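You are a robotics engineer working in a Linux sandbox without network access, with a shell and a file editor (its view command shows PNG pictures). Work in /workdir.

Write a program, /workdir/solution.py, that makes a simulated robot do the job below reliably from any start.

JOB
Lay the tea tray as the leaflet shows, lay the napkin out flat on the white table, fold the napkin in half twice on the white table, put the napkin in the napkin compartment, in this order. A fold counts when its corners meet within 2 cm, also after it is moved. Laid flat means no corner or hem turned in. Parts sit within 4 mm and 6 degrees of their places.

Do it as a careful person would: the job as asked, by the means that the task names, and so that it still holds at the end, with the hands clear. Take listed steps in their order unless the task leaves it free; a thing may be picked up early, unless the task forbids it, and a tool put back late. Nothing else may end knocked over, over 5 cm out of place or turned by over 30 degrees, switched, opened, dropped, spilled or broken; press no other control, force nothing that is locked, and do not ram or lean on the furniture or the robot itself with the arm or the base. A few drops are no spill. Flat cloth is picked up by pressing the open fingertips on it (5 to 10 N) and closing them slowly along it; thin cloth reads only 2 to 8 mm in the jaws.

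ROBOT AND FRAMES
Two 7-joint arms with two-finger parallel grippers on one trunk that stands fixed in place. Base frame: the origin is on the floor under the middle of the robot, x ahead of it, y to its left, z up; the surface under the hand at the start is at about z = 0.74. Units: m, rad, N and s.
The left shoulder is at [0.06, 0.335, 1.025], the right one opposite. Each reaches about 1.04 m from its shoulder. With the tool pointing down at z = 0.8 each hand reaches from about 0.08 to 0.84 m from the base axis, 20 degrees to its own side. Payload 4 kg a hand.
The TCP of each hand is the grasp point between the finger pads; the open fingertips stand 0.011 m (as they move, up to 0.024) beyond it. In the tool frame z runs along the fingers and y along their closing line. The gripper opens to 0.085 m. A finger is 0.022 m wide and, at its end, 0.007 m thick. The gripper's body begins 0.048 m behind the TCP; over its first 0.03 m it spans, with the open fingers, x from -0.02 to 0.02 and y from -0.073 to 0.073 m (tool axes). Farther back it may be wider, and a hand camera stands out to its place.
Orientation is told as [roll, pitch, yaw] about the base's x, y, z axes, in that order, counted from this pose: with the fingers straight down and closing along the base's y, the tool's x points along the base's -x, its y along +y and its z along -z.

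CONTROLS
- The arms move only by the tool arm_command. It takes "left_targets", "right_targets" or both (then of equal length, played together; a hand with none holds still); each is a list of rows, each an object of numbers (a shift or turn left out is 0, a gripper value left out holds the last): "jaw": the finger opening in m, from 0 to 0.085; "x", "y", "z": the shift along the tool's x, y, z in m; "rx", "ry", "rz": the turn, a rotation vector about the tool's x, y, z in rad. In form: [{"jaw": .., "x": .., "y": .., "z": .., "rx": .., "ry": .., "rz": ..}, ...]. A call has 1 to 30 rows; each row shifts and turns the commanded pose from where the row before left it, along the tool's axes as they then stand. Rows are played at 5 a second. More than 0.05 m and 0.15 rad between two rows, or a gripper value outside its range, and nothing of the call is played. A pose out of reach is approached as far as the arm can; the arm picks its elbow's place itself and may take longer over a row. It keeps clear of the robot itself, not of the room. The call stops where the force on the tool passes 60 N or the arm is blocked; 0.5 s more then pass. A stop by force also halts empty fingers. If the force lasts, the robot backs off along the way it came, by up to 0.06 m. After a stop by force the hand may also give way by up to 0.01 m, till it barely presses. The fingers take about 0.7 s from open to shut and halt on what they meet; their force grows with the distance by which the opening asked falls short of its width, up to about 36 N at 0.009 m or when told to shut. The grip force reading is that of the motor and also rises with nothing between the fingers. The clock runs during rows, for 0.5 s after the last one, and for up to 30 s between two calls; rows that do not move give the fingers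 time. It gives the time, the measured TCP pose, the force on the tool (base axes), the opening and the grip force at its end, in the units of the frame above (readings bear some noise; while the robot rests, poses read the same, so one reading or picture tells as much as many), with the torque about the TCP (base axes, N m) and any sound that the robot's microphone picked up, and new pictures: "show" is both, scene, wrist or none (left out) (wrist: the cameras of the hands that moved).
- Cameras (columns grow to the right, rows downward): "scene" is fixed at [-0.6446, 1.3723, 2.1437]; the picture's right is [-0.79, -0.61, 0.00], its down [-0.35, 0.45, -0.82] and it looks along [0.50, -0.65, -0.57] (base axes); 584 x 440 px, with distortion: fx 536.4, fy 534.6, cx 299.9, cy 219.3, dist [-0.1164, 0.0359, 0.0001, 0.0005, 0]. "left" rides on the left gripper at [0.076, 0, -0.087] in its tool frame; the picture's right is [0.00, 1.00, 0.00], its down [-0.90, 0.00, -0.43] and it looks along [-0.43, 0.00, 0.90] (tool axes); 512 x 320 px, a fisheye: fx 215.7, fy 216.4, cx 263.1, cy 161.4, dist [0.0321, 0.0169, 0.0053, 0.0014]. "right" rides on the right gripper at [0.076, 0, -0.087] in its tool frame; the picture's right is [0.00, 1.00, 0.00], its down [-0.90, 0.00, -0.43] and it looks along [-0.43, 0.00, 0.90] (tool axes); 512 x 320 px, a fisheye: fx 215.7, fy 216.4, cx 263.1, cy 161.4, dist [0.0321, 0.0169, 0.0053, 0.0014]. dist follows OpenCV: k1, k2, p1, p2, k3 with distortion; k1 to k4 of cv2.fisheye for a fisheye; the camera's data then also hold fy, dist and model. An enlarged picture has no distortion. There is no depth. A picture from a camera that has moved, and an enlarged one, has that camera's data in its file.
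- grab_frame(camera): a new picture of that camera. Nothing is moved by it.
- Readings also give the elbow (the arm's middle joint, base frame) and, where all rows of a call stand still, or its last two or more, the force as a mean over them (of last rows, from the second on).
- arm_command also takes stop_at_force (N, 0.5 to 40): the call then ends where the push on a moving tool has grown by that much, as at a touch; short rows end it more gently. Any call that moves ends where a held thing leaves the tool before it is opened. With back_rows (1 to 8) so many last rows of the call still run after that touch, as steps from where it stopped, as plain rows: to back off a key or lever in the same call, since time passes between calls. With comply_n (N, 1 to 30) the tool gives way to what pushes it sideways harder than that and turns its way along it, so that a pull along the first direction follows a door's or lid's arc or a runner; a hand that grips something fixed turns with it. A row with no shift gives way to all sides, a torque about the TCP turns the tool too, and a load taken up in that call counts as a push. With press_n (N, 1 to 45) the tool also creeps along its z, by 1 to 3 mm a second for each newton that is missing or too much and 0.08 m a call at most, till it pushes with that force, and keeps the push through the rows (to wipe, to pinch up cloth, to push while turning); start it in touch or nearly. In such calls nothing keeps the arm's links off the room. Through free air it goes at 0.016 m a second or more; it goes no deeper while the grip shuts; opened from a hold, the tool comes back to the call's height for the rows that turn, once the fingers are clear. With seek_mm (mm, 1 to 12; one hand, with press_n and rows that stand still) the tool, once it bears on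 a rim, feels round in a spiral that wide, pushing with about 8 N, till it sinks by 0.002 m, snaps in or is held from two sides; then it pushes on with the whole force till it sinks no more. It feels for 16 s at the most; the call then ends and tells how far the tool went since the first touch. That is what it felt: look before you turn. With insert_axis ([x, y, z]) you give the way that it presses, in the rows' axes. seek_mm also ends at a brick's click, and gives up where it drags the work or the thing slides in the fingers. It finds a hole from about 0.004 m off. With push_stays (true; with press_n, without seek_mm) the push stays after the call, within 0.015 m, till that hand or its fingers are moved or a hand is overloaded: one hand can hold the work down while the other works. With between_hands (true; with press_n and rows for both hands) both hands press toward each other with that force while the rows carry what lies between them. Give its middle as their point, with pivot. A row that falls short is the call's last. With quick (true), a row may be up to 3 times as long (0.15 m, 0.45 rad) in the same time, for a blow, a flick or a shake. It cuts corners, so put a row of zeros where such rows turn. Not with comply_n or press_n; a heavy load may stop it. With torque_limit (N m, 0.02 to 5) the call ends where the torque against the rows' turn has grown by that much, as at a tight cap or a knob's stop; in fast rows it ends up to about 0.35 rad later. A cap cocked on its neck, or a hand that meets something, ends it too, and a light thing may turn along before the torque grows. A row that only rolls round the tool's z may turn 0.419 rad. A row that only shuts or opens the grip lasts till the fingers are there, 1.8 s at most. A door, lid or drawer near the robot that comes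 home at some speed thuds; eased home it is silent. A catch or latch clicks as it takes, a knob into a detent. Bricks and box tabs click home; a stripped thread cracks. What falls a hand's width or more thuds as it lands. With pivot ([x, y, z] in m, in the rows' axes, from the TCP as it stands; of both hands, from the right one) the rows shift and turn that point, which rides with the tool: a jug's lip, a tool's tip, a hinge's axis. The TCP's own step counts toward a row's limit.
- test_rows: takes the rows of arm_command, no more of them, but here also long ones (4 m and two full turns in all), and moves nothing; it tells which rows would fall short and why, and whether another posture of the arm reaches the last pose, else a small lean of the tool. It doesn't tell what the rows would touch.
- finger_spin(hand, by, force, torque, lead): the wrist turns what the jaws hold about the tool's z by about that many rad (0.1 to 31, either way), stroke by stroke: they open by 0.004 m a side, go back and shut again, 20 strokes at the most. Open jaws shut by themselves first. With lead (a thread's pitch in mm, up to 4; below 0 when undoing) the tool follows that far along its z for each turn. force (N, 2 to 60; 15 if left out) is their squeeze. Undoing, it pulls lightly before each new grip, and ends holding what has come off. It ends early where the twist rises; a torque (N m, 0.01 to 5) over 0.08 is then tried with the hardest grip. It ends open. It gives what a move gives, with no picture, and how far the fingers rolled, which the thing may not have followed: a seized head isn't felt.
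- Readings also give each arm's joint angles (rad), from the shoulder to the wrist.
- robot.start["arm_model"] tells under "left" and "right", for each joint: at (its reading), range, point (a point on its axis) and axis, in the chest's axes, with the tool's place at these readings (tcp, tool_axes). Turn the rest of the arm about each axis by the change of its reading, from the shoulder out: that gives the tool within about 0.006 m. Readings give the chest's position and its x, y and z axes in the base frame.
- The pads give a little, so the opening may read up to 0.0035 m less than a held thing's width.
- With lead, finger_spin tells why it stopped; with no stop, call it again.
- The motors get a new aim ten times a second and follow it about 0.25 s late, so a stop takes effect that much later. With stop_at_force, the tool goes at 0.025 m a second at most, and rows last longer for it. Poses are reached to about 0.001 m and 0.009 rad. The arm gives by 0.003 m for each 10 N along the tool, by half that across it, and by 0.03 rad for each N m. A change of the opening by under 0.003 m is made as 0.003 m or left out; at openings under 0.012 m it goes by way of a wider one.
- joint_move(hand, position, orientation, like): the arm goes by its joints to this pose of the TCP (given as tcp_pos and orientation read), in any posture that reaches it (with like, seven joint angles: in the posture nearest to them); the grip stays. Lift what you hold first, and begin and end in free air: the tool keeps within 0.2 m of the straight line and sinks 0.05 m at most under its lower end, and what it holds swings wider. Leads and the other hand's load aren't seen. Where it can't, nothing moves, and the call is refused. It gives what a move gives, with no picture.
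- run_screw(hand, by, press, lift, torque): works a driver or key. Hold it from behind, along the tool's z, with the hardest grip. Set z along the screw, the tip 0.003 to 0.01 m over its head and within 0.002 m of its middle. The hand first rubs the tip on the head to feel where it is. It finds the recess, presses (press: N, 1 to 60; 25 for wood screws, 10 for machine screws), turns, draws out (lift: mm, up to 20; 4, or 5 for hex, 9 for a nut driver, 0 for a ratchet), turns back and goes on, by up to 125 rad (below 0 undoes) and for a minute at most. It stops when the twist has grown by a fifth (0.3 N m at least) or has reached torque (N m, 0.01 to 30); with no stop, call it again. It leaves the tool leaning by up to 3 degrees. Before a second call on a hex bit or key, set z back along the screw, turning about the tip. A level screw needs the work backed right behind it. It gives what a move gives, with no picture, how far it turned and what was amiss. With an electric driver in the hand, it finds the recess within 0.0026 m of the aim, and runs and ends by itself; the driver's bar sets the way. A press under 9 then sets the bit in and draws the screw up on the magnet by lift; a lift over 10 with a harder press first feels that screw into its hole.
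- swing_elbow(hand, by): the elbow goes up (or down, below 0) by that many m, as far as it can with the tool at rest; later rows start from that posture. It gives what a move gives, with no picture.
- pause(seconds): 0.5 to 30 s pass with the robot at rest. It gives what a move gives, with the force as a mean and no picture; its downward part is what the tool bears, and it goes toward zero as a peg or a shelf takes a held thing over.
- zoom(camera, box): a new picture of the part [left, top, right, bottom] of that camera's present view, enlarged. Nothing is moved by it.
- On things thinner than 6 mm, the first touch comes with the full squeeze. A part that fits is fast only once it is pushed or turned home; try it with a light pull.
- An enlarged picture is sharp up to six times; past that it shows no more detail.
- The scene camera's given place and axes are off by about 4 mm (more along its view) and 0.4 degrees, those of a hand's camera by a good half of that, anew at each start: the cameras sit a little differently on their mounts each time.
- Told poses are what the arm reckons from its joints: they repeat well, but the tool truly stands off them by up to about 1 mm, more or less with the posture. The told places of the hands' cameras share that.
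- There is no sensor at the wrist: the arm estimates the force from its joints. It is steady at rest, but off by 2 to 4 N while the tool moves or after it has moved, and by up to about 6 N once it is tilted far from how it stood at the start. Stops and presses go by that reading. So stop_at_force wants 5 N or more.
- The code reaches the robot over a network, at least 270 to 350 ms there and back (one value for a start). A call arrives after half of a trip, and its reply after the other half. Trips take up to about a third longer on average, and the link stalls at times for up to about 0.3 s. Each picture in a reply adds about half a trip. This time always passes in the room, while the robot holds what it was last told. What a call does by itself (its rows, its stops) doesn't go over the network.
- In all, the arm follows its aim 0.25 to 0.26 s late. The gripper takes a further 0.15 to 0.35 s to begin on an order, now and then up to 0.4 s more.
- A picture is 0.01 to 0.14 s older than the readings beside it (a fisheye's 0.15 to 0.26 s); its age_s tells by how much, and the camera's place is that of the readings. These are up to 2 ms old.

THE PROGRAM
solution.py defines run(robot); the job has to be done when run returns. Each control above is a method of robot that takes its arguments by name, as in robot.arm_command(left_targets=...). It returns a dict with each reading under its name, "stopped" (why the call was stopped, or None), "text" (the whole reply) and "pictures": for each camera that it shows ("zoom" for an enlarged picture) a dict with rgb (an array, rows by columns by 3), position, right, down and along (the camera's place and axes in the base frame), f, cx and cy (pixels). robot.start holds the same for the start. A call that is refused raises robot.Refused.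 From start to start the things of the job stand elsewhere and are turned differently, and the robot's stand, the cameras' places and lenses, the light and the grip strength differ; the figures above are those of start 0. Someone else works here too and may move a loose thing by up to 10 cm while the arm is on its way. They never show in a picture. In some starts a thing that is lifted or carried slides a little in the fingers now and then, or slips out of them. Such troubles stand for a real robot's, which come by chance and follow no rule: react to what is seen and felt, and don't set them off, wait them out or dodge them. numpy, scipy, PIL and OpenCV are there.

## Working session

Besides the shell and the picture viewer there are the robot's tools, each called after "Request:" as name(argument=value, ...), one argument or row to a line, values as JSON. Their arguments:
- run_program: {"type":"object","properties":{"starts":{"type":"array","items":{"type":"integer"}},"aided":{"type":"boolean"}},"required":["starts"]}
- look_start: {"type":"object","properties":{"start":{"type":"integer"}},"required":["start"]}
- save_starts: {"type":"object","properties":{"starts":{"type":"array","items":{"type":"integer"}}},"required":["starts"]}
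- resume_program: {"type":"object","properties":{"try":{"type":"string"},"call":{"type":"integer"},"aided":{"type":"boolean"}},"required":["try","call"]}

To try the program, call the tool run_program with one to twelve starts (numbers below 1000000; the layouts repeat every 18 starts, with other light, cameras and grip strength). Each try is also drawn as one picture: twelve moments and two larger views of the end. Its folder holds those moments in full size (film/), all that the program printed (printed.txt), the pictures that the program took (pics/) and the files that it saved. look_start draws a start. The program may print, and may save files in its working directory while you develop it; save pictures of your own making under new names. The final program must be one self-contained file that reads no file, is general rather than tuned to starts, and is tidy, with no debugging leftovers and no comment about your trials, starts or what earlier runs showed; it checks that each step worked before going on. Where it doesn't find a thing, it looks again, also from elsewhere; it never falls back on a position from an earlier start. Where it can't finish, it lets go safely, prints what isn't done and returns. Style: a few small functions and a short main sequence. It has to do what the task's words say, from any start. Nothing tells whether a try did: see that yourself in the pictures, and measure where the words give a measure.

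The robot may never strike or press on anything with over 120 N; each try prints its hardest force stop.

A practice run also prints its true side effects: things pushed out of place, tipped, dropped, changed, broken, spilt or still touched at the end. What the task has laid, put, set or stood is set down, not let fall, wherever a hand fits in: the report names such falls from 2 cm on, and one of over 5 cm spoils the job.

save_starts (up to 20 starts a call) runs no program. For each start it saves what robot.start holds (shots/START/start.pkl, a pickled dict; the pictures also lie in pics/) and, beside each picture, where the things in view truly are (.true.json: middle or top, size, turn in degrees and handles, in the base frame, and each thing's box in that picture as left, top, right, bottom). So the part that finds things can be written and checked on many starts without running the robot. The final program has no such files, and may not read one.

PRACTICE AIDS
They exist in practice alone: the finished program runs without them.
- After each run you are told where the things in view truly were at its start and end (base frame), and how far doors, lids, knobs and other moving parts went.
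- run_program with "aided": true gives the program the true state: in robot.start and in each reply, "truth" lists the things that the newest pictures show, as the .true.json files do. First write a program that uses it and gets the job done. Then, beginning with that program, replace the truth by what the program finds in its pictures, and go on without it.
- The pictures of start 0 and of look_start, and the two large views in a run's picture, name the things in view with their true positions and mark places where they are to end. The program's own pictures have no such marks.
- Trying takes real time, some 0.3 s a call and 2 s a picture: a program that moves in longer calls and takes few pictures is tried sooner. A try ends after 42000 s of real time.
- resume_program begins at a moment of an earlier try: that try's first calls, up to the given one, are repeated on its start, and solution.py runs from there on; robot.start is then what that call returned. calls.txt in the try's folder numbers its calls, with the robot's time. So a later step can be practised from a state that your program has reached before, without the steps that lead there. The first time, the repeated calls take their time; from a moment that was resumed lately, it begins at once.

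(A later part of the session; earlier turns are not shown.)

```bash
cd /workdir && cat src/core.py
```

```text
from collections import namedtuple
from itertools import permutations

import cv2
import numpy as np
from scipy.optimize import least_squares
from scipy.spatial.transform import Rotation

HANDS = ("left", "right")
SIDE = {"left": 1, "right": -1}
SHOULDER = {h: np.array([0.06, 0.335 * SIDE[h], 1.025]) for h in HANDS}
WRIST = 0.31                  # from the TCP to the wrist centre
NEAR, REACH = 0.27, 0.715     # from the shoulder to the wrist centre
TIPS = 0.024                  # from the TCP to the shut fingertips
CAMERA = np.array([0.076, 0, -0.087])
DOWN = np.diag([-1.0, 1.0, -1.0])
POSTURE = [0.1, 0.1, 0.0, 1.5, 0.0, 1.5, 1.5]
TABLE_Z = 0.74
X, Y = np.eye(2)

# Balls (x, y, z, radius in tool axes) that stand for the hand, its camera and the wrist.
HAND_BALLS = np.array([
    [0, 0.02, -0.005, 0.02], [0, -0.02, -0.005, 0.02], [0, 0.04, -0.06, 0.027], [0, -0.04, -0.06, 0.027],
    [0, 0, -0.11, 0.045], [0, 0, -0.18, 0.048], [0, 0, -0.25, 0.05], [0, 0, -0.31, 0.065],
    [0.076, 0, -0.095, 0.028], [0.06, 0.025, -0.17, 0.03], [0.06, -0.025, -0.17, 0.03], [-0.05, 0, -0.11, 0.025]])

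# tilt is a level vector: the way the fingers lean, as long as the angle.
Pose = namedtuple("Pose", "p yaw tilt jaw", defaults=(np.zeros(2), None))


class Setback(Exception):
    """A step did not work; the caller looks again and starts it anew."""


class OutOfReach(Setback):
    """No hand pose was found for a step; nothing has moved."""


# ---------------------------------------------------------------- geometry

def norm(v):
    return np.linalg.norm(v, axis=-1)


def unit(v):
    return np.asarray(v, float) / (norm(v) + 1e-12)


def heading(v):
    return float(np.arctan2(v[1], v[0]))


def toward(angle):
    return np.array([np.cos(angle), np.sin(angle)])


def wrap(a, middle=0.0, period=2 * np.pi):
    return (a - middle + period / 2) % period - period / 2 + middle


def at(xy, z):
    return np.array([xy[0], xy[1], z])


def shifted(pose, xy=(0, 0), dz=0.0):
    return pose._replace(p=pose.p + at(xy, dz))


def raised(pose, dz):
    return shifted(pose, dz=dz)


def axes(pose):
    lean = Rotation.from_rotvec([pose.tilt[1], -pose.tilt[0], 0.0])
    return (lean * Rotation.from_euler("z", pose.yaw)).as_matrix() @ DOWN


def posed(p, R, yaw):
    """The pose with these axes, its yaw counted near a given one."""
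    pose = Pose(p, 0.0, unit(R[:2, 2]) * np.arctan2(norm(R[:2, 2]), -R[2, 2]))
    return pose._replace(yaw=wrap(-heading((axes(pose).T @ R)[:, 0]), yaw))


def fingertips(pose):
    return pose.p + TIPS * axes(pose)[:, 2]


def leaned(pose, lean):
    """The pose turned about its shut fingertips, so that the fingers lean that much more."""
    R = Rotation.from_rotvec([lean[1], -lean[0], 0.0]).as_matrix() @ axes(pose)
    return posed(fingertips(pose) - TIPS * R[:, 2], R, pose.yaw)._replace(jaw=pose.jaw)


def opened(pose, jaw):
    """The pose with the fingers opened; if one of them lies lower, it stays where it is."""
    R = axes(pose)
    return pose._replace(p=pose.p + R[:, 1] * np.clip(2 * R[2, 1], -1, 1) * jaw / 2 + R[:, 2] * 1.5 * jaw ** 2, jaw=jaw)


def arm_span(hand, pose):
    """From the shoulder to the wrist centre."""
    return pose.p - WRIST * axes(pose)[:, 2] - SHOULDER[hand]


def mid_yaw(hand, pose):
    """The yaw at which the wrist is in the middle of its range."""
    return heading(arm_span(hand, pose)) + np.pi * SIDE[hand]


def in_reach(hand, pose):
    """The pose, leaned as far as the arm needs to get there."""
    out = unit((pose.p - SHOULDER[hand])[:2])
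    while norm(pose.tilt) < 1.3:
        span = norm(arm_span(hand, pose))
        if NEAR <= span <= REACH:
            break
        pose = pose._replace(tilt=pose.tilt + 0.004 * np.sign(span - NEAR) * out)
    return pose


def blend(a, b, s):
    return Pose(*(u + s * (v - u) for u, v in zip(a[:3], b[:3])), b.jaw)


def fingertips_on(xy, z, yaw, pitch, jaw=0.0):
    """The pose that has the lowest edge of the fingertips at a height, the fingers pitched about their closing line."""
    pose = Pose(np.zeros(3), yaw, pitch * toward(yaw))
    return pose._replace(p=at(xy, z + 0.011 * abs(np.sin(pitch))) - (TIPS - 1.5 * jaw ** 2) * axes(pose)[:, 2])


def row_between(a, b):
    R = axes(a)
    step = (*(R.T @ (b.p - a.p)), *Rotation.from_matrix(R.T @ axes(b)).as_rotvec())
    row = dict(zip(("x", "y", "z", "rx", "ry", "rz"), map(float, step)))
    return row if b.jaw is None else {**row, "jaw": float(b.jaw)}


def hand_balls(pose):
    return pose.p + HAND_BALLS[:, :3] @ axes(pose).T


def hand_gap(a, b):
    return (norm(hand_balls(a)[:, None] - hand_balls(b)) - HAND_BALLS[:, 3] - HAND_BALLS[:, 3, None]).min()


# ---------------------------------------------------------------- pictures

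def project(pic, points):
    """The pixels at which a hand camera's picture shows these points."""
    rays = (points - pic["position"]) @ np.array([pic["right"], pic["down"], pic["along"]]).T
    if pic.get("model") == "fisheye":
        r = norm(rays[..., :2]) + 1e-12
        t = np.arctan2(r, rays[..., 2])
        scale = t * (1 + sum(k * t ** (2 * i + 2) for i, k in enumerate(pic["dist"]))) / r
    else:
        scale = 1 / np.maximum(rays[..., 2], 1e-6)
    return rays[..., :2] * scale[..., None] * [pic["f"], pic.get("fy", pic["f"])] + [pic["cx"], pic["cy"]]


def remounted(pic, mount):
    """The picture, its camera shifted by mount[:3] and turned by mount[3:] in its own axes."""
    R = np.array([pic["right"], pic["down"], pic["along"]]).T
    turned = R @ Rotation.from_rotvec(mount[3:]).as_matrix()
    return {**pic, "position": pic["position"] + R @ mount[:3], **dict(zip(("right", "down", "along"), turned.T))}


class Plan:
    """A picture redrawn as a map of a level plane: rows run along x, columns along y."""

    def __init__(self, pic, centre, half, z, res=0.001):
        steps = np.arange(-round(half / res), round(half / res) + 1) * res
        self.res = res
        self.xy = np.stack(np.meshgrid(centre[0] + steps, centre[1] + steps, indexing="ij"), -1)
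        pixels = project(pic, np.dstack([self.xy, np.full(self.xy.shape[:2], z)]))
        self.rgb = cv2.remap(pic["rgb"], pixels.astype(np.float32), None, cv2.INTER_LINEAR).astype(np.float32)

    def colours(self):
        """The map's colours as parts of the white table's."""
        rgb = cv2.GaussianBlur(self.rgb, (0, 0), 0.7)
        grey = rgb[(rgb.min(2) > 0.72 * rgb.max(2)) & (rgb.sum(2) > 150)]
        return rgb / (np.median(grey, 0) if len(grey) else 255.0)


class Shape:
    """The outline of the largest patch that a mask marks in a map."""

    def __init__(self, plan, mask, name):
        mask = cv2.morphologyEx(mask.astype(np.uint8), cv2.MORPH_OPEN, np.ones((3, 3), np.uint8))
        mask = cv2.morphologyEx(mask, cv2.MORPH_CLOSE, cv2.getStructuringElement(cv2.MORPH_ELLIPSE, (13, 13)))
        contour = max(cv2.findContours(mask, cv2.RETR_EXTERNAL, cv2.CHAIN_APPROX_NONE)[0], key=cv2.contourArea, default=None)
        if contour is None or cv2.contourArea(contour) * plan.res ** 2 < 0.002:
            raise Setback(f"the {name} is not in view")
        self.inside = plan.xy[cv2.drawContours(0 * mask, [contour], -1, 1, -1) > 0]
        self.outline = plan.xy[contour[:, 0, 1], contour[:, 0, 0]]
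        self.centre = self.inside.mean(0)
        self.cell = plan.res ** 2
        self.area = len(self.inside) * self.cell

    def corners(self):
        """Where the lines along the four sides meet, in order round the shape."""
        corners = cv2.boxPoints(cv2.minAreaRect(self.outline.astype(np.float32))).astype(float)
        for _ in range(2):
            lines = []
            for a, b in zip(corners, np.roll(corners, -1, 0)):
                way = unit(b - a)
                across = np.array([-way[1], way[0]])
                s, t = (self.outline - a) @ way, (self.outline - a) @ across
                on_side = (abs(t) < 0.03) & (s > 0.02) & (s < norm(b - a) - 0.02)
                slope, shift = np.polyfit(s[on_side], t[on_side], 1) if on_side.sum() > 20 else (0, 0)
                lines.append((across - slope * way, (across - slope * way) @ a + shift))
            corners = np.array([np.linalg.solve([m[0], n[0]], [m[1], n[1]]) for m, n in zip(lines[-1:] + lines, lines)])
        return corners

    def misfit(self, width, length):
        """How far the outline is from a rectangle of this size: at its corners, along its sides and in its size."""
        corners = self.corners()
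        sides = norm(corners - np.roll(corners, 1, 0))
        quad = corners.astype(np.float32)
        return (max(norm(self.outline - c).min() for c in corners),
                max(abs(cv2.pointPolygonTest(quad, tuple(p), True)) for p in self.outline[::5]),
                abs(np.sort(sides) - [width, width, length, length]).max())

    def middle_line(self, way):
        """The middles of the two opposite sides that lie most nearly along way from each other, the leading one first."""
        corners = self.corners()
        middles = (corners + np.roll(corners, 1, 0)) / 2
        k = np.argmax([unit(m - corners.mean(0)) @ way for m in middles])
        return middles[k], middles[k - 2]


# ---------------------------------------------------------------- the robot

class Rig:
    """Moves the hands through poses and takes their pictures."""

    def __init__(self, robot):
        self.robot = robot
        self.last = robot.start
        self.mount = {h: np.zeros(6) for h in HANDS}

    def pose(self, hand):
        R = Rotation.from_euler("xyz", self.last[hand + "_orientation"]).as_matrix() @ DOWN
        pose = posed(np.array(self.last[hand + "_tcp_pos"], float), R, 0.0)
        return pose._replace(yaw=wrap(pose.yaw, mid_yaw(hand, pose) - SIDE[hand] * self.last[hand + "_joint angles"][6]))

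    def width(self, hand):
        return self.last[hand + "_gripper_width"]

    def settle(self, leeway=0.0):
        """Bring the arms into their usual posture, elbows up and wrists unwound, unless they are that near it."""
        for hand in ("right", "left"):
            s = SIDE[hand]
            if abs(np.array(self.last[hand + "_joint angles"]) - POSTURE)[1:6].max() >= leeway:
                try:
                    self.last = self.robot.joint_move(hand=hand, position=[0.41, 0.30 * s, 1.10], orientation=[0.0, 0.0, s * np.pi / 2], like=POSTURE)
                except self.robot.Refused as refusal:
                    print("Settling the arms:", refusal)

    def rows(self, ways, step):
        """Rows that take the hands through their ways of poses, in step with each other."""
        now = {h: self.pose(h) for h in ways}
        rows = {h: [] for h in ways}
        for goals in zip(*ways.values()):
            goals = {h: in_reach(h, g) for h, g in zip(ways, goals)}
            count = int(max(norm(g.p - now[h].p) / step for h, g in goals.items())) + 1
            while True:
                stops = {h: [now[h]] + [in_reach(h, blend(now[h], g, (k + 1) / count)) for k in range(count)] for h, g in goals.items()}
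                new = {h: [row_between(a, b) for a, b in zip(s, s[1:])] for h, s in stops.items()}
                turn = max(max(norm([r["rx"], r["ry"], r["rz"]]) for n in new.values() for r in n),
                           max(abs(g.yaw - now[h].yaw) / count for h, g in goals.items()))
                if turn < 0.145 or count > 90:
                    break
                count = max(count + 1, int(count * turn / 0.145))
            for h in ways:
                rows[h] += new[h]
            now = goals
        return rows

    def play(self, rows, **options):
        """Play rows; tells why they were stopped, if they were."""
        for i in range(0, max(map(len, rows.values())), 30):
            self.last = self.robot.arm_command(**{h + "_targets": r[i:i + 30] for h, r in rows.items()}, **options)
            if self.last["stopped"]:
                break
        return self.last["stopped"]

    def attempt(self, ways, step=0.047, **options):
        return self.play(self.rows(ways, step), **options)

    def move(self, ways, step=0.047):
        """Go all the way, or raise a Setback."""
        stopped = self.attempt(ways, step)
        if stopped:
            raise Setback(stopped)
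        for hand, way in ways.items():
            if norm(self.pose(hand).p - way[-1].p) > 0.02:
                raise Setback(f"the {hand} hand did not get to its place")

    def go(self, hand, *way, step=0.047):
        self.move({hand: way}, step)

    def look(self, hand, centre, half):
        """An enlarged picture of what lies within half of a point."""
        pose = self.pose(hand)
        R = axes(pose)
        lens = dict(position=pose.p + R @ CAMERA, right=R[:, 1], down=R @ [-0.902, 0, -0.431], along=R @ [-0.431, 0, 0.902],
                    f=215.7, cx=263.1, cy=161.4, model="fisheye", dist=[0.0321, 0.0169, 0.0053, 0.0014])
        pixels = project(lens, centre + half * np.array([at(toward(a), 0) for a in np.arange(16) * np.pi / 8]))
        box = np.clip([*pixels.min(0), *pixels.max(0)], 0, [512, 320, 512, 320])
        reply = self.robot.zoom(camera=hand, box=[int(b) for b in box])
        return remounted(reply["pictures"]["zoom"], self.mount[hand])

    def calibrate(self, hand, centre, half, shape):
        """Work out how the camera sits on the hand from three views of a thing with four corners; tells these, the near right one first."""
        pictures, seen = [], []
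        for quarters, height in ((3, 0.34), (2, 0.42), (1, 0.34)):
            self.go(hand, viewpoint(hand, centre, height, SIDE[hand] * quarters * np.pi / 2))
            self.mount[hand] = np.zeros(6)
            pictures.append(self.look(hand, centre, half))
            corners = shape(Plan(pictures[-1], centre, half, centre[2])).corners()
            seen.append(corners[np.argsort([wrap(heading(c - centre[:2])) for c in corners])])

        def pixels(pic, corners):
            return project(pic, np.c_[corners.reshape(4, 2), np.full(4, centre[2])]).ravel()

        def errors(v):
            return np.concatenate([150 * v[:6]] + [pixels(remounted(p, v[:6]), v[6:]) - pixels(p, c) for p, c in zip(pictures, seen)])

        best = least_squares(errors, np.r_[np.zeros(6), seen[1].ravel()], loss="soft_l1").x
        self.mount[hand] = best[:6]
        return best[6:].reshape(4, 2)


def viewpoint(hand, xy, height, yaw=None):
    """The pose that holds the camera over a point, with the open fingers as far out of the way as the arm's reach allows."""
    out = unit(xy[:2] - SHOULDER[hand][:2])
    yaw = heading(out) + np.pi * SIDE[hand] if yaw is None else yaw
    for lean in np.arange(0, 1.0, 0.02):
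        pose = Pose(np.zeros(3), yaw, lean * out - 0.17 * toward(yaw), 0.085)
        pose = pose._replace(p=at(xy, TABLE_Z + height) - axes(pose) @ CAMERA)
        if norm(arm_span(hand, pose)) < REACH:
            break
    return pose
```

```bash
cd /workdir && cat src/cloth.py | head -520
```

```text
# ---------------------------------------------------------------- seeing the napkin

NAPKIN = 0.274                # the length of a hem
STRIPE = 0.0048               # the width of the check's white stripes

Tip = namedtuple("Tip", "xy inward angle")
Hem = namedtuple("Hem", "left right inward")


class Cloth(Shape):
    """The napkin's outline in a map of the table."""

    def __init__(self, plan):
        r, g, b = plan.colours().transpose(2, 0, 1)
        super().__init__(plan, (b < 0.83 * r) & (g - b > 0.58 * (r - b)) & (g - b < 0.9 * (r - b)) & (r > 0.25), "napkin")
        self.plan, self.whiteness = plan, b / (r + 1e-6)
        self.share = self.area / NAPKIN ** 2

    def tip_at(self, xy, radius=0.03):
        near = self.inside[norm(self.inside - xy) < radius]
        return Tip(xy, unit(near.mean(0) - xy), 2 * len(near) * self.cell / radius ** 2)

    def tips(self):
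        """The outline's outer bends, the sharpest first."""
        hull = cv2.convexHull(self.outline.astype(np.float32))[:, 0].astype(float)
        tips = []
        for tip in sorted(map(self.tip_at, hull), key=lambda t: t.angle):
            if all(norm(tip.xy - t.xy) > (0.04 if t.angle < 1.8 else 0.02) for t in tips):
                tips.append(tip)
        return tips

    def tip_far_from(self, xy):
        return self.tip_at(self.outline[np.argmax(norm(self.outline - xy))])

    def hems(self):
        """Pairs of tips that may have a hem between them, each with how unlike a whole hem they look."""
        hems = []
        for a, b in permutations([t for t in self.tips() if 0.6 < t.angle < 2.6], 2):
            along, length = unit(a.xy - b.xy), norm(a.xy - b.xy)
            inward = np.array([along[1], -along[0]])
            inward *= np.sign((self.centre - a.xy) @ inward)
            beyond = -((self.outline - a.xy) @ inward).min()
            if 0.2 < length < 0.31 and beyond < 0.025 and -0.5 < heading(along) < 2.4 and b.xy[1] < max(0.3, a.xy[1] - 0.1):
                hems.append((abs(a.angle - 1.57) + abs(b.angle - 1.57) + abs(length - NAPKIN) / 0.04 + beyond / 0.03, Hem(a.xy, b.xy, inward)))
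        return hems

    def is_flat(self):
        return all(np.less(self.misfit(NAPKIN, NAPKIN), [0.007, 0.009, 0.012]))

    def dog_ear(self):
        """If all that is amiss is a short corner: where it belongs, the way inward from there, and how short it is."""
        corners = self.corners()
        gaps = [norm(self.outline - c).min() for c in corners]
        if 0.007 <= max(gaps) < 0.045 and self.misfit(NAPKIN, NAPKIN)[2] < 0.014 and self.share > 0.88:
            corner = corners[np.argmax(gaps)]
            return corner, unit(corners.mean(0) - corner), max(gaps)

    def whiteness_at(self, points):
        cells = np.round((points - self.plan.xy[0, 0]) / self.plan.res).astype(int).clip(0, len(self.whiteness) - 1)
        return self.whiteness[cells[..., 0], cells[..., 1]]

    def middle_row(self, way, insets):
        """Two points on the thread that halves the napkin, just inside its edges and the one along way first.
        That thread runs beside the middle stripe, on the side of the hem that has a stripe of its own."""
        ends = self.middle_line(way)
        along = unit(ends[0] - ends[1])
        across = np.array([-along[1], along[0]])
        rim = self.outline[abs((self.outline - self.centre) @ along) < 0.05]
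        side = max((1, -1), key=lambda s: np.median(self.whiteness_at(rim[s * (rim - self.centre) @ across > 0] - 0.003 * s * across)))
        offsets, points = np.linspace(-0.016, 0.016, 65), []
        for xy in (ends[0] - insets[0] * along, ends[1] + insets[1] * along):
            patch = xy + offsets[:, None, None] * across + 1.25 * offsets[16:-16, None] * along
            profile = np.convolve(np.median(self.whiteness_at(patch), 1), np.hanning(15), "same")
            points.append(xy + (offsets[np.argmax(profile)] + side * STRIPE / 2) * across)
        return points

    def overhang(self, way):
        """For layers that run along way from a crease: how far the longest reaches past half a hem, the point where it does, and the layers' way."""
        corners = self.corners()
        a, b = corners[np.argsort(corners @ way)[:2]]
        out = unit([(a - b)[1], (b - a)[0]])
        out *= np.sign(out @ way)
        reach = (self.outline - a) @ out
        return reach.max() - NAPKIN / 2, self.outline[np.argmax(reach)], out


# ---------------------------------------------------------------- handling the napkin

ONE_LAYER, TWO_LAYERS, ALL_LAYERS = 0.0011, 0.0026, 0.004   # the least that the jaws read on them
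STILL = {"z": 1e-4}

# A place to touch: the heading of the closing line, the turn or the slide that is to follow, and how far the closing line may be off.
Spot = namedtuple("Spot", "xy closing turn slide leeway", defaults=(0.0, np.zeros(2), 0.3))


def tip_spot(tip, inward, deeper):
    """Where to pinch a tip so that both fingers press on it; it is to be turned until it points inward."""
    inset = np.clip(0.026 / np.tan(min(tip.angle, 2.5) / 2), 0.026, 0.04) + deeper
    return Spot(tip.xy + inset * tip.inward, heading(tip.inward) + np.pi / 2, wrap(heading(inward) - heading(tip.inward)))


def slope(length, last=0.012):
    """The way (how far before its end, how high) on which hanging cloth is drawn onto the table."""
    return [(length + 0.08, length + 0.017), (length + 0.012, length - 0.008), (0.052, last + 0.02), (0, last)]


def comb(run, last=0.012):
    """The same from beyond the table's edge, which combs out what is turned under at the trailing hem."""
    return [(run - 0.08, 0.29), (run + 0.045, 0.29), (run + 0.045, 0.17), (run - 0.05, 0.11), (run - 0.15, 0.045), (0, last)]


class Hands:
    """The ways in which the two hands work on cloth."""

    def __init__(self, rig, tray):
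        self.rig, self.tray = rig, tray
        self.tea_things = np.array([(*(tray + p.place), 0, 0, p.radius + 0.003, FLOOR_Z + p.seat + p.height) for p in PARTS])

    def parked(self, hand):
        return Pose(np.array([0.42, 0.58 if hand == "left" else self.tray[1] - 0.08, 1.0]), SIDE[hand] * np.pi, jaw=0.085)

    def clear(self):
        """Take the empty hands up and aside."""
        rig = self.rig
        rig.attempt({h: [raised(rig.pose(h), max(0, TABLE_Z + 0.17 - rig.pose(h).p[2])), self.parked(h)] for h in HANDS})
        rig.settle(0.9)

    def room(self, pose):
        """How far a hand keeps from the leaflet behind and from the things on the tray."""
        balls, radii = hand_balls(pose), HAND_BALLS[:, 3]
        leaflet = 0.82 * (self.tray[0] + 0.18 - balls[:, 0]) + 0.57 * (balls[:, 2] - TABLE_Z)
        return min((leaflet - radii).min(), clearance(np.c_[balls, radii], self.tea_things))

    def grips(self, hand, spot, z, yaw=None):
        """The best poses in which a hand can touch a spot, each with a cost."""
        turns = [(wrap(spot.closing + np.pi / 2, 0, np.pi) + off * spot.leeway + k * np.pi, abs(off) * (spot.leeway > 0))
                 for off in np.linspace(-1, 1, 5 if spot.leeway else 1) for k in range(-2, 3)]
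        grips = []
        for turn, off in turns if yaw is None else [(yaw, 0)]:
            for pitch in np.radians(np.arange(-40, 41, 4)):
                pose = fingertips_on(spot.xy, z, turn, pitch)
                twist = abs(turn - mid_yaw(hand, pose)), abs(turn + spot.turn - mid_yaw(hand, pose))
                if (twist[0] < 2.8 or yaw is not None) and all(NEAR < norm(arm_span(hand, p)) < REACH and self.room(p) > 0.005 for p in (pose, shifted(pose, spot.slide))):
                    grips.append((0.5 * abs(pitch) + pitch ** 2 + off + 0.03 * twist[0] + 3 * max(0, twist[1] - 2.5), pose))
        if not grips:
            raise OutOfReach(f"the napkin is out of the {hand} hand's reach")
        return sorted(grips, key=lambda g: g[0])[:50]

    def choose_grips(self, spots, z, holder=None, yaws=None):
        options = {h: self.grips(h, s, z, yaws and yaws[h]) for h, s in spots.items()}
        if holder:
            options[holder] = [(0, self.rig.pose(holder))]
        if len(options) == 1:
            return {h: grips[0][1] for h, grips in options.items()}
        pairs = [(a[0] + b[0] + 40 * max(0, 0.02 - hand_gap(a[1], b[1])), a[1], b[1]) for a in options["left"] for b in options["right"]]
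        best = dict(zip(HANDS, min(pairs, key=lambda p: p[0])[1:]))
        return {h: best[h] for h in spots}

    def touch(self, spots, z, jaw=0.0):
        """Bring the fingertips to just over the spots."""
        grips = {h: raised(g, -1.5 * jaw ** 2)._replace(jaw=jaw) for h, g in self.choose_grips(spots, z).items()}
        self.rig.move({h: [raised(g, 0.08), raised(g, 0.015), g] for h, g in grips.items()})
        return grips

    def lift_off(self, hands, height=0.08):
        self.rig.attempt({h: [raised(self.rig.pose(h), height)] for h in hands})

    def pinch(self, spots, jaw=0.036, press=7, holder=None, z=TABLE_Z + 0.001):
        """Press the open fingertips on the spots and shut them slowly; tells the poses in which the hands are to carry."""
        rig = self.rig
        grips = self.choose_grips(spots, z, holder)
        places = {**{h: rig.pose(h) for h in HANDS if h == holder}, **grips}
        span = places["left"].p - places["right"].p if len(places) == 2 else np.zeros(3)
        rows, ways = {}, {}
        for hand, grip in grips.items():
            R = axes(grip)
            touch = grip._replace(p=grip.p + R[:, 2] * 1.3 * jaw ** 2, jaw=jaw)
            aside = SIDE[hand] * unit(span)[:2]
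            ways[hand] = [shifted(touch, 0.05 * aside, 0.13), raised(touch, 0.05), raised(touch, 0.012), raised(touch, 0.001)]
            give = -R[:2, 1] @ aside * jaw / 16
            rows[hand] = [STILL] * 6 + [{**STILL, "jaw": float(j), "y": float(give)} for j in np.linspace(jaw, 0, 9)[1:]] + [STILL] * 2
        try:
            rig.move(ways)
        except Setback as setback:
            raise OutOfReach(setback) from None
        if rig.play(rows, press_n=press):
            rig.play({h: [{**STILL, "jaw": float(j)} for j in np.linspace(rig.width(h), 0, 5)[1:]] + [STILL] * 2 for h in grips}, press_n=6)
        self.lift_off(grips, 0.03)
        return {h: Pose(rig.pose(h).p, wrap(spots[h].closing + np.pi / 2, grips[h].yaw, np.pi) + spots[h].turn) for h in grips}

    def press_open(self, hands, way, jaw, slide):
        """Press the shut fingertips down and iron the cloth by opening them, while the hands slide along way."""
        rows = {}
        for hand in hands:
            along = float(axes(self.rig.pose(hand))[:2, 1] @ way)
            first = min(slide, jaw / 2)
            rows[hand] = ([STILL] * 5 + [{**STILL, "jaw": float(j), "y": along * first / 8} for j in np.linspace(0, jaw, 9)[1:]]
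                          + [{**STILL, "y": along * (slide - first) / 4}] * 4)
        self.rig.play(rows, press_n=7.5)
        self.lift_off(hands)

    def check_hold(self, hands, least=ONE_LAYER):
        for hand in hands:
            if not least <= self.rig.width(hand) < 0.02:
                raise Setback(f"the {hand} hand has no proper hold of the napkin")

    def span(self):
        return norm(fingertips(self.rig.pose("left")) - fingertips(self.rig.pose("right")))

    def side_by_side(self, carry, x, y_right):
        """End poses for both hands in a line along y, as far apart as they are now."""
        ys = {"right": y_right, "left": y_right + self.span() - 0.002}
        return {h: pose._replace(p=np.array([x, ys[h], 0])) for h, pose in carry.items()}

    def stretch(self, span):
        """Part the hands up to this span, or till the cloth is taut; tells by how much."""
        rig, before = self.rig, self.span()
        away = unit(rig.pose("left").p - rig.pose("right").p)[:2]
        if span > before + 0.005 and rig.attempt({"left": [shifted(rig.pose("left"), away * (span - before))]}, step=0.01, stop_at_force=5):
            rig.go("left", shifted(rig.pose("left"), -0.012 * away))
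        self.check_hold(HANDS)
        return self.span() - before

    def hang(self, tops, lift):
        """Lift the cloth and take the hands to these poses; two keep their distance as they swing round."""
        starts = {h: raised(self.rig.pose(h), lift) for h in tops}
        ways = {h: [starts[h]] for h in tops}
        for s in (0.25, 0.5, 0.75) if len(tops) == 2 else ():
            poses = {h: blend(starts[h], tops[h], s) for h in HANDS}
            chord = (fingertips(poses["left"]) - fingertips(poses["right"]))[:2]
            for h in HANDS:
                ways[h].append(shifted(poses[h], SIDE[h] * unit(chord) * (self.span() - 0.002 - norm(chord)) / 2))
        self.rig.move({h: ways[h] + [tops[h]] for h in tops})
        self.check_hold(tops)

    def drape(self, ends, way, descent, span=None, lean=0.0):
        """Hang the cloth from the hands and draw it onto the table, so that it trails taut behind their end poses.
        Fingers that lean back along it as they come down leave its layers equally long."""
        paths = {h: [leaned(end._replace(p=at(end.p[:2] - back * way, TABLE_Z + TIPS + up)), -np.clip((0.11 - up) / 0.0875, 0, 1) * lean * way) for back, up in descent]
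                 for h, end in ends.items()}
        self.hang({h: path[0] for h, path in paths.items()}, descent[0][1] * (0.36 if len(ends) == 2 else 0.95))
        if span:
            gain = self.stretch(span)
            paths["left"] = [shifted(pose, gain * Y) for pose in paths["left"]]
        self.rig.move({h: path[1:] for h, path in paths.items()}, step=0.03)

    def let_go(self, hands, way=(0, 0)):
        """Open the fingers and draw them off the cloth."""
        ways = {}
        for hand in hands:
            pose = opened(self.rig.pose(hand), 0.03)
            clear = pose._replace(p=pose.p - 0.035 * axes(pose)[:, 2] + at(0.008 * np.array(way), 0))
            ways[hand] = [pose, shifted(pose, 0.002 * np.array(way)), clear, raised(clear, 0.05)]
        self.rig.move(ways)

    def topple(self, way):
        """Let go of an upright crease and tip it forward with the rear fingers, so that the top layer follows it."""
        ways = {}
        for hand in HANDS:
            pose = self.rig.pose(hand)
            low = shifted(pose, 0.008 * way, TABLE_Z + 0.005 - fingertips(pose)[2])
            ways[hand] = [low] + [shifted(low, 0.005 * k * way)._replace(jaw=min(0.01 * k, 0.04)) for k in range(1, 10)]
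        self.rig.move(ways, step=0.006)
        self.lift_off(HANDS)


class Napkin(Hands):
    """Spreads, folds and stows the napkin, on the free table between the tray and the table's left end."""

    def __init__(self, rig, tray):
        super().__init__(rig, tray)
        self.edge = tray[0] - 0.2
        self.front, self.back = self.edge + 0.03, min(tray[0] + 0.15, 0.7)
        self.right = tray[1] + 0.18
        self.middle = np.array([self.back - NAPKIN / 2, self.right + NAPKIN / 2])
        self.compartment = tray - 0.06 * X
        self.last_hem = np.zeros(2)

    # ---- looking

    def see(self, hand, xy, half, z=TABLE_Z + 0.002):
        self.rig.go(hand, viewpoint(hand, xy, min(0.46, 0.1 + 1.4 * half), SIDE[hand] * np.pi))
        return Cloth(Plan(self.rig.look(hand, at(xy, z), half), xy, half * 1.1, z))

    def find(self):
        """Find the whole napkin, with both hands empty."""
        self.clear()
        for xy in self.middle + np.array([[0, 0.05], [0, 0.3], [-0.05, -0.2]]):
            try:
                cloth = self.see("left", xy, 0.3)
                return cloth if abs(cloth.outline - xy).max() < 0.29 else self.see("left", cloth.centre, 0.3)
            except Setback as setback:
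                print("Looking for the napkin:", setback)
        raise Setback("the napkin was not found")

    def recover(self):
        """Lay down whatever the hands still hold, well inside the table."""
        rig = self.rig
        holding = [h for h in HANDS if ONE_LAYER <= rig.width(h) < 0.02]
        for hand in HANDS:
            if hand not in holding:
                rig.attempt({hand: [raised(rig.pose(hand), 0.002)._replace(jaw=max(0.04, rig.width(hand)))]})
                rig.attempt({hand: [raised(rig.pose(hand), max(0, TABLE_Z + 0.17 - rig.pose(hand).p[2])), self.parked(hand)]})
        if holding:
            poses = {h: rig.pose(h) for h in holding}
            centre = np.mean([p.p for p in poses.values()], 0)
            if centre[2] > TABLE_Z + 0.08 or centre[1] < self.right - 0.02:
                shift = self.middle - centre[:2]
                rig.attempt({h: [raised(p, 0.03), shifted(p, shift, 0.03), shifted(p, shift + 0.05 * X, TABLE_Z + 0.045 - p.p[2])] for h, p in poses.items()})
            rig.attempt({h: [rig.pose(h)._replace(jaw=0.04), raised(rig.pose(h), 0.1)] for h in holding})

    # ---- spreading

    def take_tip(self, hand, look, inward, holder=None, depths=(0.0, 0.012, 0.024), most=0.02):
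        """Pinch the tip that look finds; after a miss, or a hold thicker than most, again and farther in."""
        for deeper in depths:
            carry = self.pinch({hand: tip_spot(look(), inward, deeper)}, holder=holder)
            if ONE_LAYER <= self.rig.width(hand) < most:
                return carry
            self.rig.go(hand, raised(self.rig.pose(hand), -0.02))
            self.let_go([hand])
        raise Setback(f"the {hand} hand could not take a corner")

    def untangle(self):
        """The tip that trails behind a hand is a corner, and behind a corner trails the opposite one. Laid down by
        these two the napkin is a triangle, whose apex shares a hem with either."""
        rig = self.rig
        end = np.array([np.clip(0.46, self.front + 0.09, self.back - 0.12), self.right + 0.4])

        def handiest():
            return min(self.find().tips(), key=lambda t: t.angle + 20 * max(0, self.right - t.xy[1], self.front - t.xy[0], t.xy[0] - self.back))

        def trailing():
            return self.see("right", end - 0.26 * Y, 0.19).tip_far_from(end)

        def apex():
            return self.see("left", base + 0.1 * X, 0.2).tip_far_from(base - X)

        for last in (False, False, True):
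            self.drape({"left": self.take_tip("left", handiest, -Y)["left"]._replace(p=at(end, 0))}, Y, slope(0.35))
            if last or norm(trailing().xy - end) > 0.315:
                break
            self.let_go(["left"], Y)
        carry = {"left": rig.pose("left")._replace(tilt=np.zeros(2)), **self.take_tip("right", trailing, Y, "left")}
        ends = self.side_by_side(carry, max(self.front + 0.02, 0.35), self.right + 0.02)
        self.drape(ends, -X, slope(0.175), 0.325)
        self.let_go(["left"], -X)
        base = (ends["left"].p + ends["right"].p)[:2] / 2
        carry = {"right": carry["right"]._replace(yaw=carry["right"].yaw + np.pi / 4)}
        carry.update(self.take_tip("left", apex, -X - Y, "right", (0.012, 0.034, 0.05), TWO_LAYERS))
        self.drape(self.side_by_side(carry, self.back, self.right + 0.027), X, comb(self.back - self.edge), 0.22)
        self.let_go(HANDS, X)
        self.last_hem = -X

    def lay_by(self, hem):
        """Pinch both ends of a hem, lay the napkin out behind it the same side up, and iron the pinches open."""
        along = unit(hem.left - hem.right)
        across = np.array([along[1], -along[0]])
        way, span = -np.sign(hem.inward @ across) * X, NAPKIN - 0.03
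        x = self.back - 0.04 if way[0] > 0 else self.edge + 0.072
        carry = self.pinch({h: Spot(xy - 0.015 * SIDE[h] * along + 0.027 * hem.inward, heading(across), -heading(across)) for h, xy in zip(HANDS, hem)})
        self.last_hem = -way
        self.check_hold(HANDS)
        spots = {h: Spot(end.p[:2], 0.0, slide=0.025 * way) for h, end in self.side_by_side(carry, x, self.right + 0.015).items()}
        ends = self.choose_grips(spots, TABLE_Z + 0.001, yaws={h: carry[h].yaw for h in HANDS})
        self.drape(ends, way, comb(x - self.edge, 0.022) if way[0] > 0 else slope(0.23, 0.022), span)
        poses = {h: self.rig.pose(h) for h in HANDS}
        self.rig.move({h: [shifted(p, -0.004 * way, -0.009), shifted(p, -0.016 * way, ends[h].p[2] - p.p[2])] for h, p in poses.items()}, step=0.008)
        self.press_open(HANDS, way, 0.036, 0.038)

    def lay_by_best_hem(self, cloth):
        """Lay the napkin out anew by the best hem in reach; tells whether there was one. The far hem and the right one let it be combed."""
        def cost(flaw, hem):
            along = unit(hem.left - hem.right)
            uncombed = hem.inward @ [along[1], -along[0]] > 0
            return flaw + (hem.inward @ self.last_hem > 0.7) + (cloth.share > 0.85) * uncombed * (0.7 + 0.2 * hem.inward[0])

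        for _, hem in sorted(cloth.hems(), key=lambda h: cost(*h)):
            try:
                self.lay_by(hem)
                return True
            except OutOfReach:
                self.recover()
        return False

    def turn_out(self, corner, inward, gap):
        """While one hand pins the napkin, brush a turned-in corner outward and crimp its crease the other way."""
        rig = self.rig
        hand, other = HANDS if inward[1] < 0 else HANDS[::-1]
        slide = -(gap + 0.035) * inward
        start = corner + gap * inward - slide
        grip = self.touch({hand: Spot(start, heading(inward), slide=slide), other: Spot(start + 0.13 * inward, 0.0, leeway=1.5)}, TABLE_Z + 0.0042, 0.024)[hand]
        rig.play({other: [STILL] * 5}, press_n=10, push_stays=True)
        rig.attempt({hand: [grip, shifted(grip, slide)]}, step=0.008)
        give = float(axes(grip)[:2, 1] @ inward) * -0.0015
        rig.play({hand: [STILL] * 5 + [{"jaw": jaw, "y": give} for jaw in (0.021, 0.018, 0.015, 0.012)] + [STILL] * 3}, press_n=7)
        self.lift_off(HANDS)

    def spread(self):
        """Work on the napkin till it is seen to lie flat."""
        relaid, mended = 0, []
        for _ in range(SPREAD_TRIES):
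            try:
                cloth = self.find()
                if cloth.is_flat():
                    return cloth
                ear = cloth.dog_ear()
                if ear and len(mended) < 4 and not any(norm(ear[0] - m[0]) < 0.08 and ear[2] > m[2] - 0.003 for m in mended):
                    mended.append(ear)
                    self.turn_out(*ear)
                    continue
                relaid, mended = relaid + 1 + (cloth.share < 0.7), []
                if relaid > 7 or cloth.share < 0.42 or not self.lay_by_best_hem(cloth):
                    relaid = 0
                    self.untangle()
            except Setback as setback:
                print("Spreading the napkin:", setback)
                self.recover()
        raise Setback("the napkin would not lie flat")

    # ---- folding

    def fold_once(self, cloth):
        """Pinch up both ends of the middle thread and lay the napkin down doubled behind it."""
        ends = cloth.middle_row(Y, (0.016, 0.016))
        closing = heading(ends[0] - ends[1]) - np.pi / 2
        carry = self.pinch({h: Spot(xy, closing, -closing, leeway=0) for h, xy in zip(HANDS, ends)}, jaw=0.042)
        self.check_hold(HANDS)
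        self.drape(self.side_by_side(carry, np.clip(0.53, self.tray[0] - 0.03, self.tray[0] + 0.01), self.right + 0.016), X, slope(0.12))
        self.topple(X)
        strip = self.find()
        if strip.overhang(-X)[0] > 0.012 or abs(strip.share - 0.51) > 0.05:
            raise Setback("the corners do not meet after the first fold")
        return strip

    def fold_twice(self, strip):
        """The same across the doubled napkin; a wide, firm pinch takes both layers."""
        rig = self.rig
        ends = strip.middle_row(X, (0.016, 0.023))
        along = unit(ends[0] - ends[1])
        self.pinch({h: Spot(xy, heading(along) + np.pi / 2, leeway=0) for h, xy in zip(HANDS, ends)}, jaw=VAR["jaw"], press=VAR["press"])
        self.check_hold(HANDS)
        shift = (max(self.right + 0.083, 0.1) - strip.centre[1]) * Y
        descent = [(0.217, 0.135), (0.149, 0.11), (0.079, 0.04), (0.027, 0.02), (0.012, 0.011), (0, 0.006)]
        self.drape({h: shifted(rig.pose(h), shift - 0.001 * SIDE[h] * along) for h in HANDS}, -Y, descent, lean=0.85)
        self.let_go(HANDS, -Y)
        return self.neaten(strip.centre + shift + 0.06 * Y, TABLE_Z)

    def iron(self, square, z):
        """Smooth the layers along the near edge, from the last crease toward the corners."""
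        corners = square.corners()
        crease, free = corners[np.argmax(corners @ [-1, -1])], corners[np.argmax(corners @ [-1, 1])]
        way = unit(free - crease)
        self.touch({"right": Spot(crease + 0.04 * way + 0.015 * X, heading(way), slide=0.04 * way, leeway=0)}, z + 0.006)
        self.press_open(["right"], way, 0.08, 0.04)

    def nudge(self, square, way, z):
        """Push in the layers that stick out at the corners."""
        excess, _, out = square.overhang(way)
        corners = square.corners()
        free, side = corners[np.argmax(corners @ [-1, 1])], -X + Y - way
        edge = free - 0.013 * side + out * ((square.outline - free) @ out).max()
        grip = self.touch({"right": Spot(edge + 0.014 * out, heading(out), slide=-0.025 * out, leeway=0)}, z + 0.0015)["right"]
        self.rig.play({"right": [STILL] * 3 + [row_between(grip, shifted(grip, -(excess + 0.009) / 8 * out))] * 8}, press_n=3)
        self.rig.attempt({"right": [shifted(self.rig.pose("right"), 0.012 * out, up) for up in (0.004, 0.08)]})

    def neaten(self, xy, z):
        """Bring the corners of the folded napkin together, and see that they meet."""
        self.clear()
        square = self.see("right", xy, 0.13, z + 0.005)
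        self.iron(square, z)
        for _ in range(4):
            square = self.see("right", xy, 0.13, z + 0.005)
            way = max((Y, -X), key=lambda w: square.overhang(w)[0])
            if square.overhang(way)[0] < SNUG or square.overhang(way)[0] > 0.03:
                break
            self.nudge(square, way, z)
        else:
            square = self.see("right", xy, 0.13, z + 0.005)
        if max(square.overhang(w)[0] for w in (Y, -X)) > LOOSE or square.share < 0.22:
            print("the corners of the folded napkin do not meet")
        return square

    def stow(self, square):
        """Scoop up the last crease and slide the napkin over the tray's rim."""
        rig = self.rig
        crease, hem = square.middle_line(-Y)
        inward = unit(hem - crease)

        def scoop(xy, up, way=Y, lean=0.8):
            return leaned(Pose(at(xy, TABLE_Z + TIPS + up + 0.007 * np.sin(lean)), heading(way) - 1.5 * np.pi), lean * way)

        before, under = opened(scoop(crease - 0.015 * inward, 0.0005, inward), 0.03), scoop(crease + 0.012 * inward, 0.0005, inward)
        rig.go("right", raised(before, 0.08), raised(before, 0.01), before)
        rig.go("right", *[opened(under, jaw) for jaw in (0.03, 0.024, 0.018, 0.012, 0.006, 0.0, 0.0)], step=0.007)
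        self.check_hold(["right"], ONE_LAYER)
        x, y = self.compartment
        rig.go("right", scoop(crease - 0.01 * Y, 0.02), scoop((x, y + 0.17), 0.024), scoop((x, y + 0.01), 0.024),
               scoop((x, y - 0.04), 0.01, lean=0.7), scoop((x, y - 0.055), 0.007, lean=0.7), step=0.015)
        self.check_hold(["right"], ONE_LAYER)
        self.let_go(["right"], -Y)
        square = self.neaten(self.compartment, FLOOR_Z)
        if (abs(square.outline - self.compartment) > [0.099, 0.112]).any():
            raise Setback("the napkin does not lie inside its compartment")


SPREAD_TRIES = 9
SNUG, LOOSE = 0.009, 0.013
```

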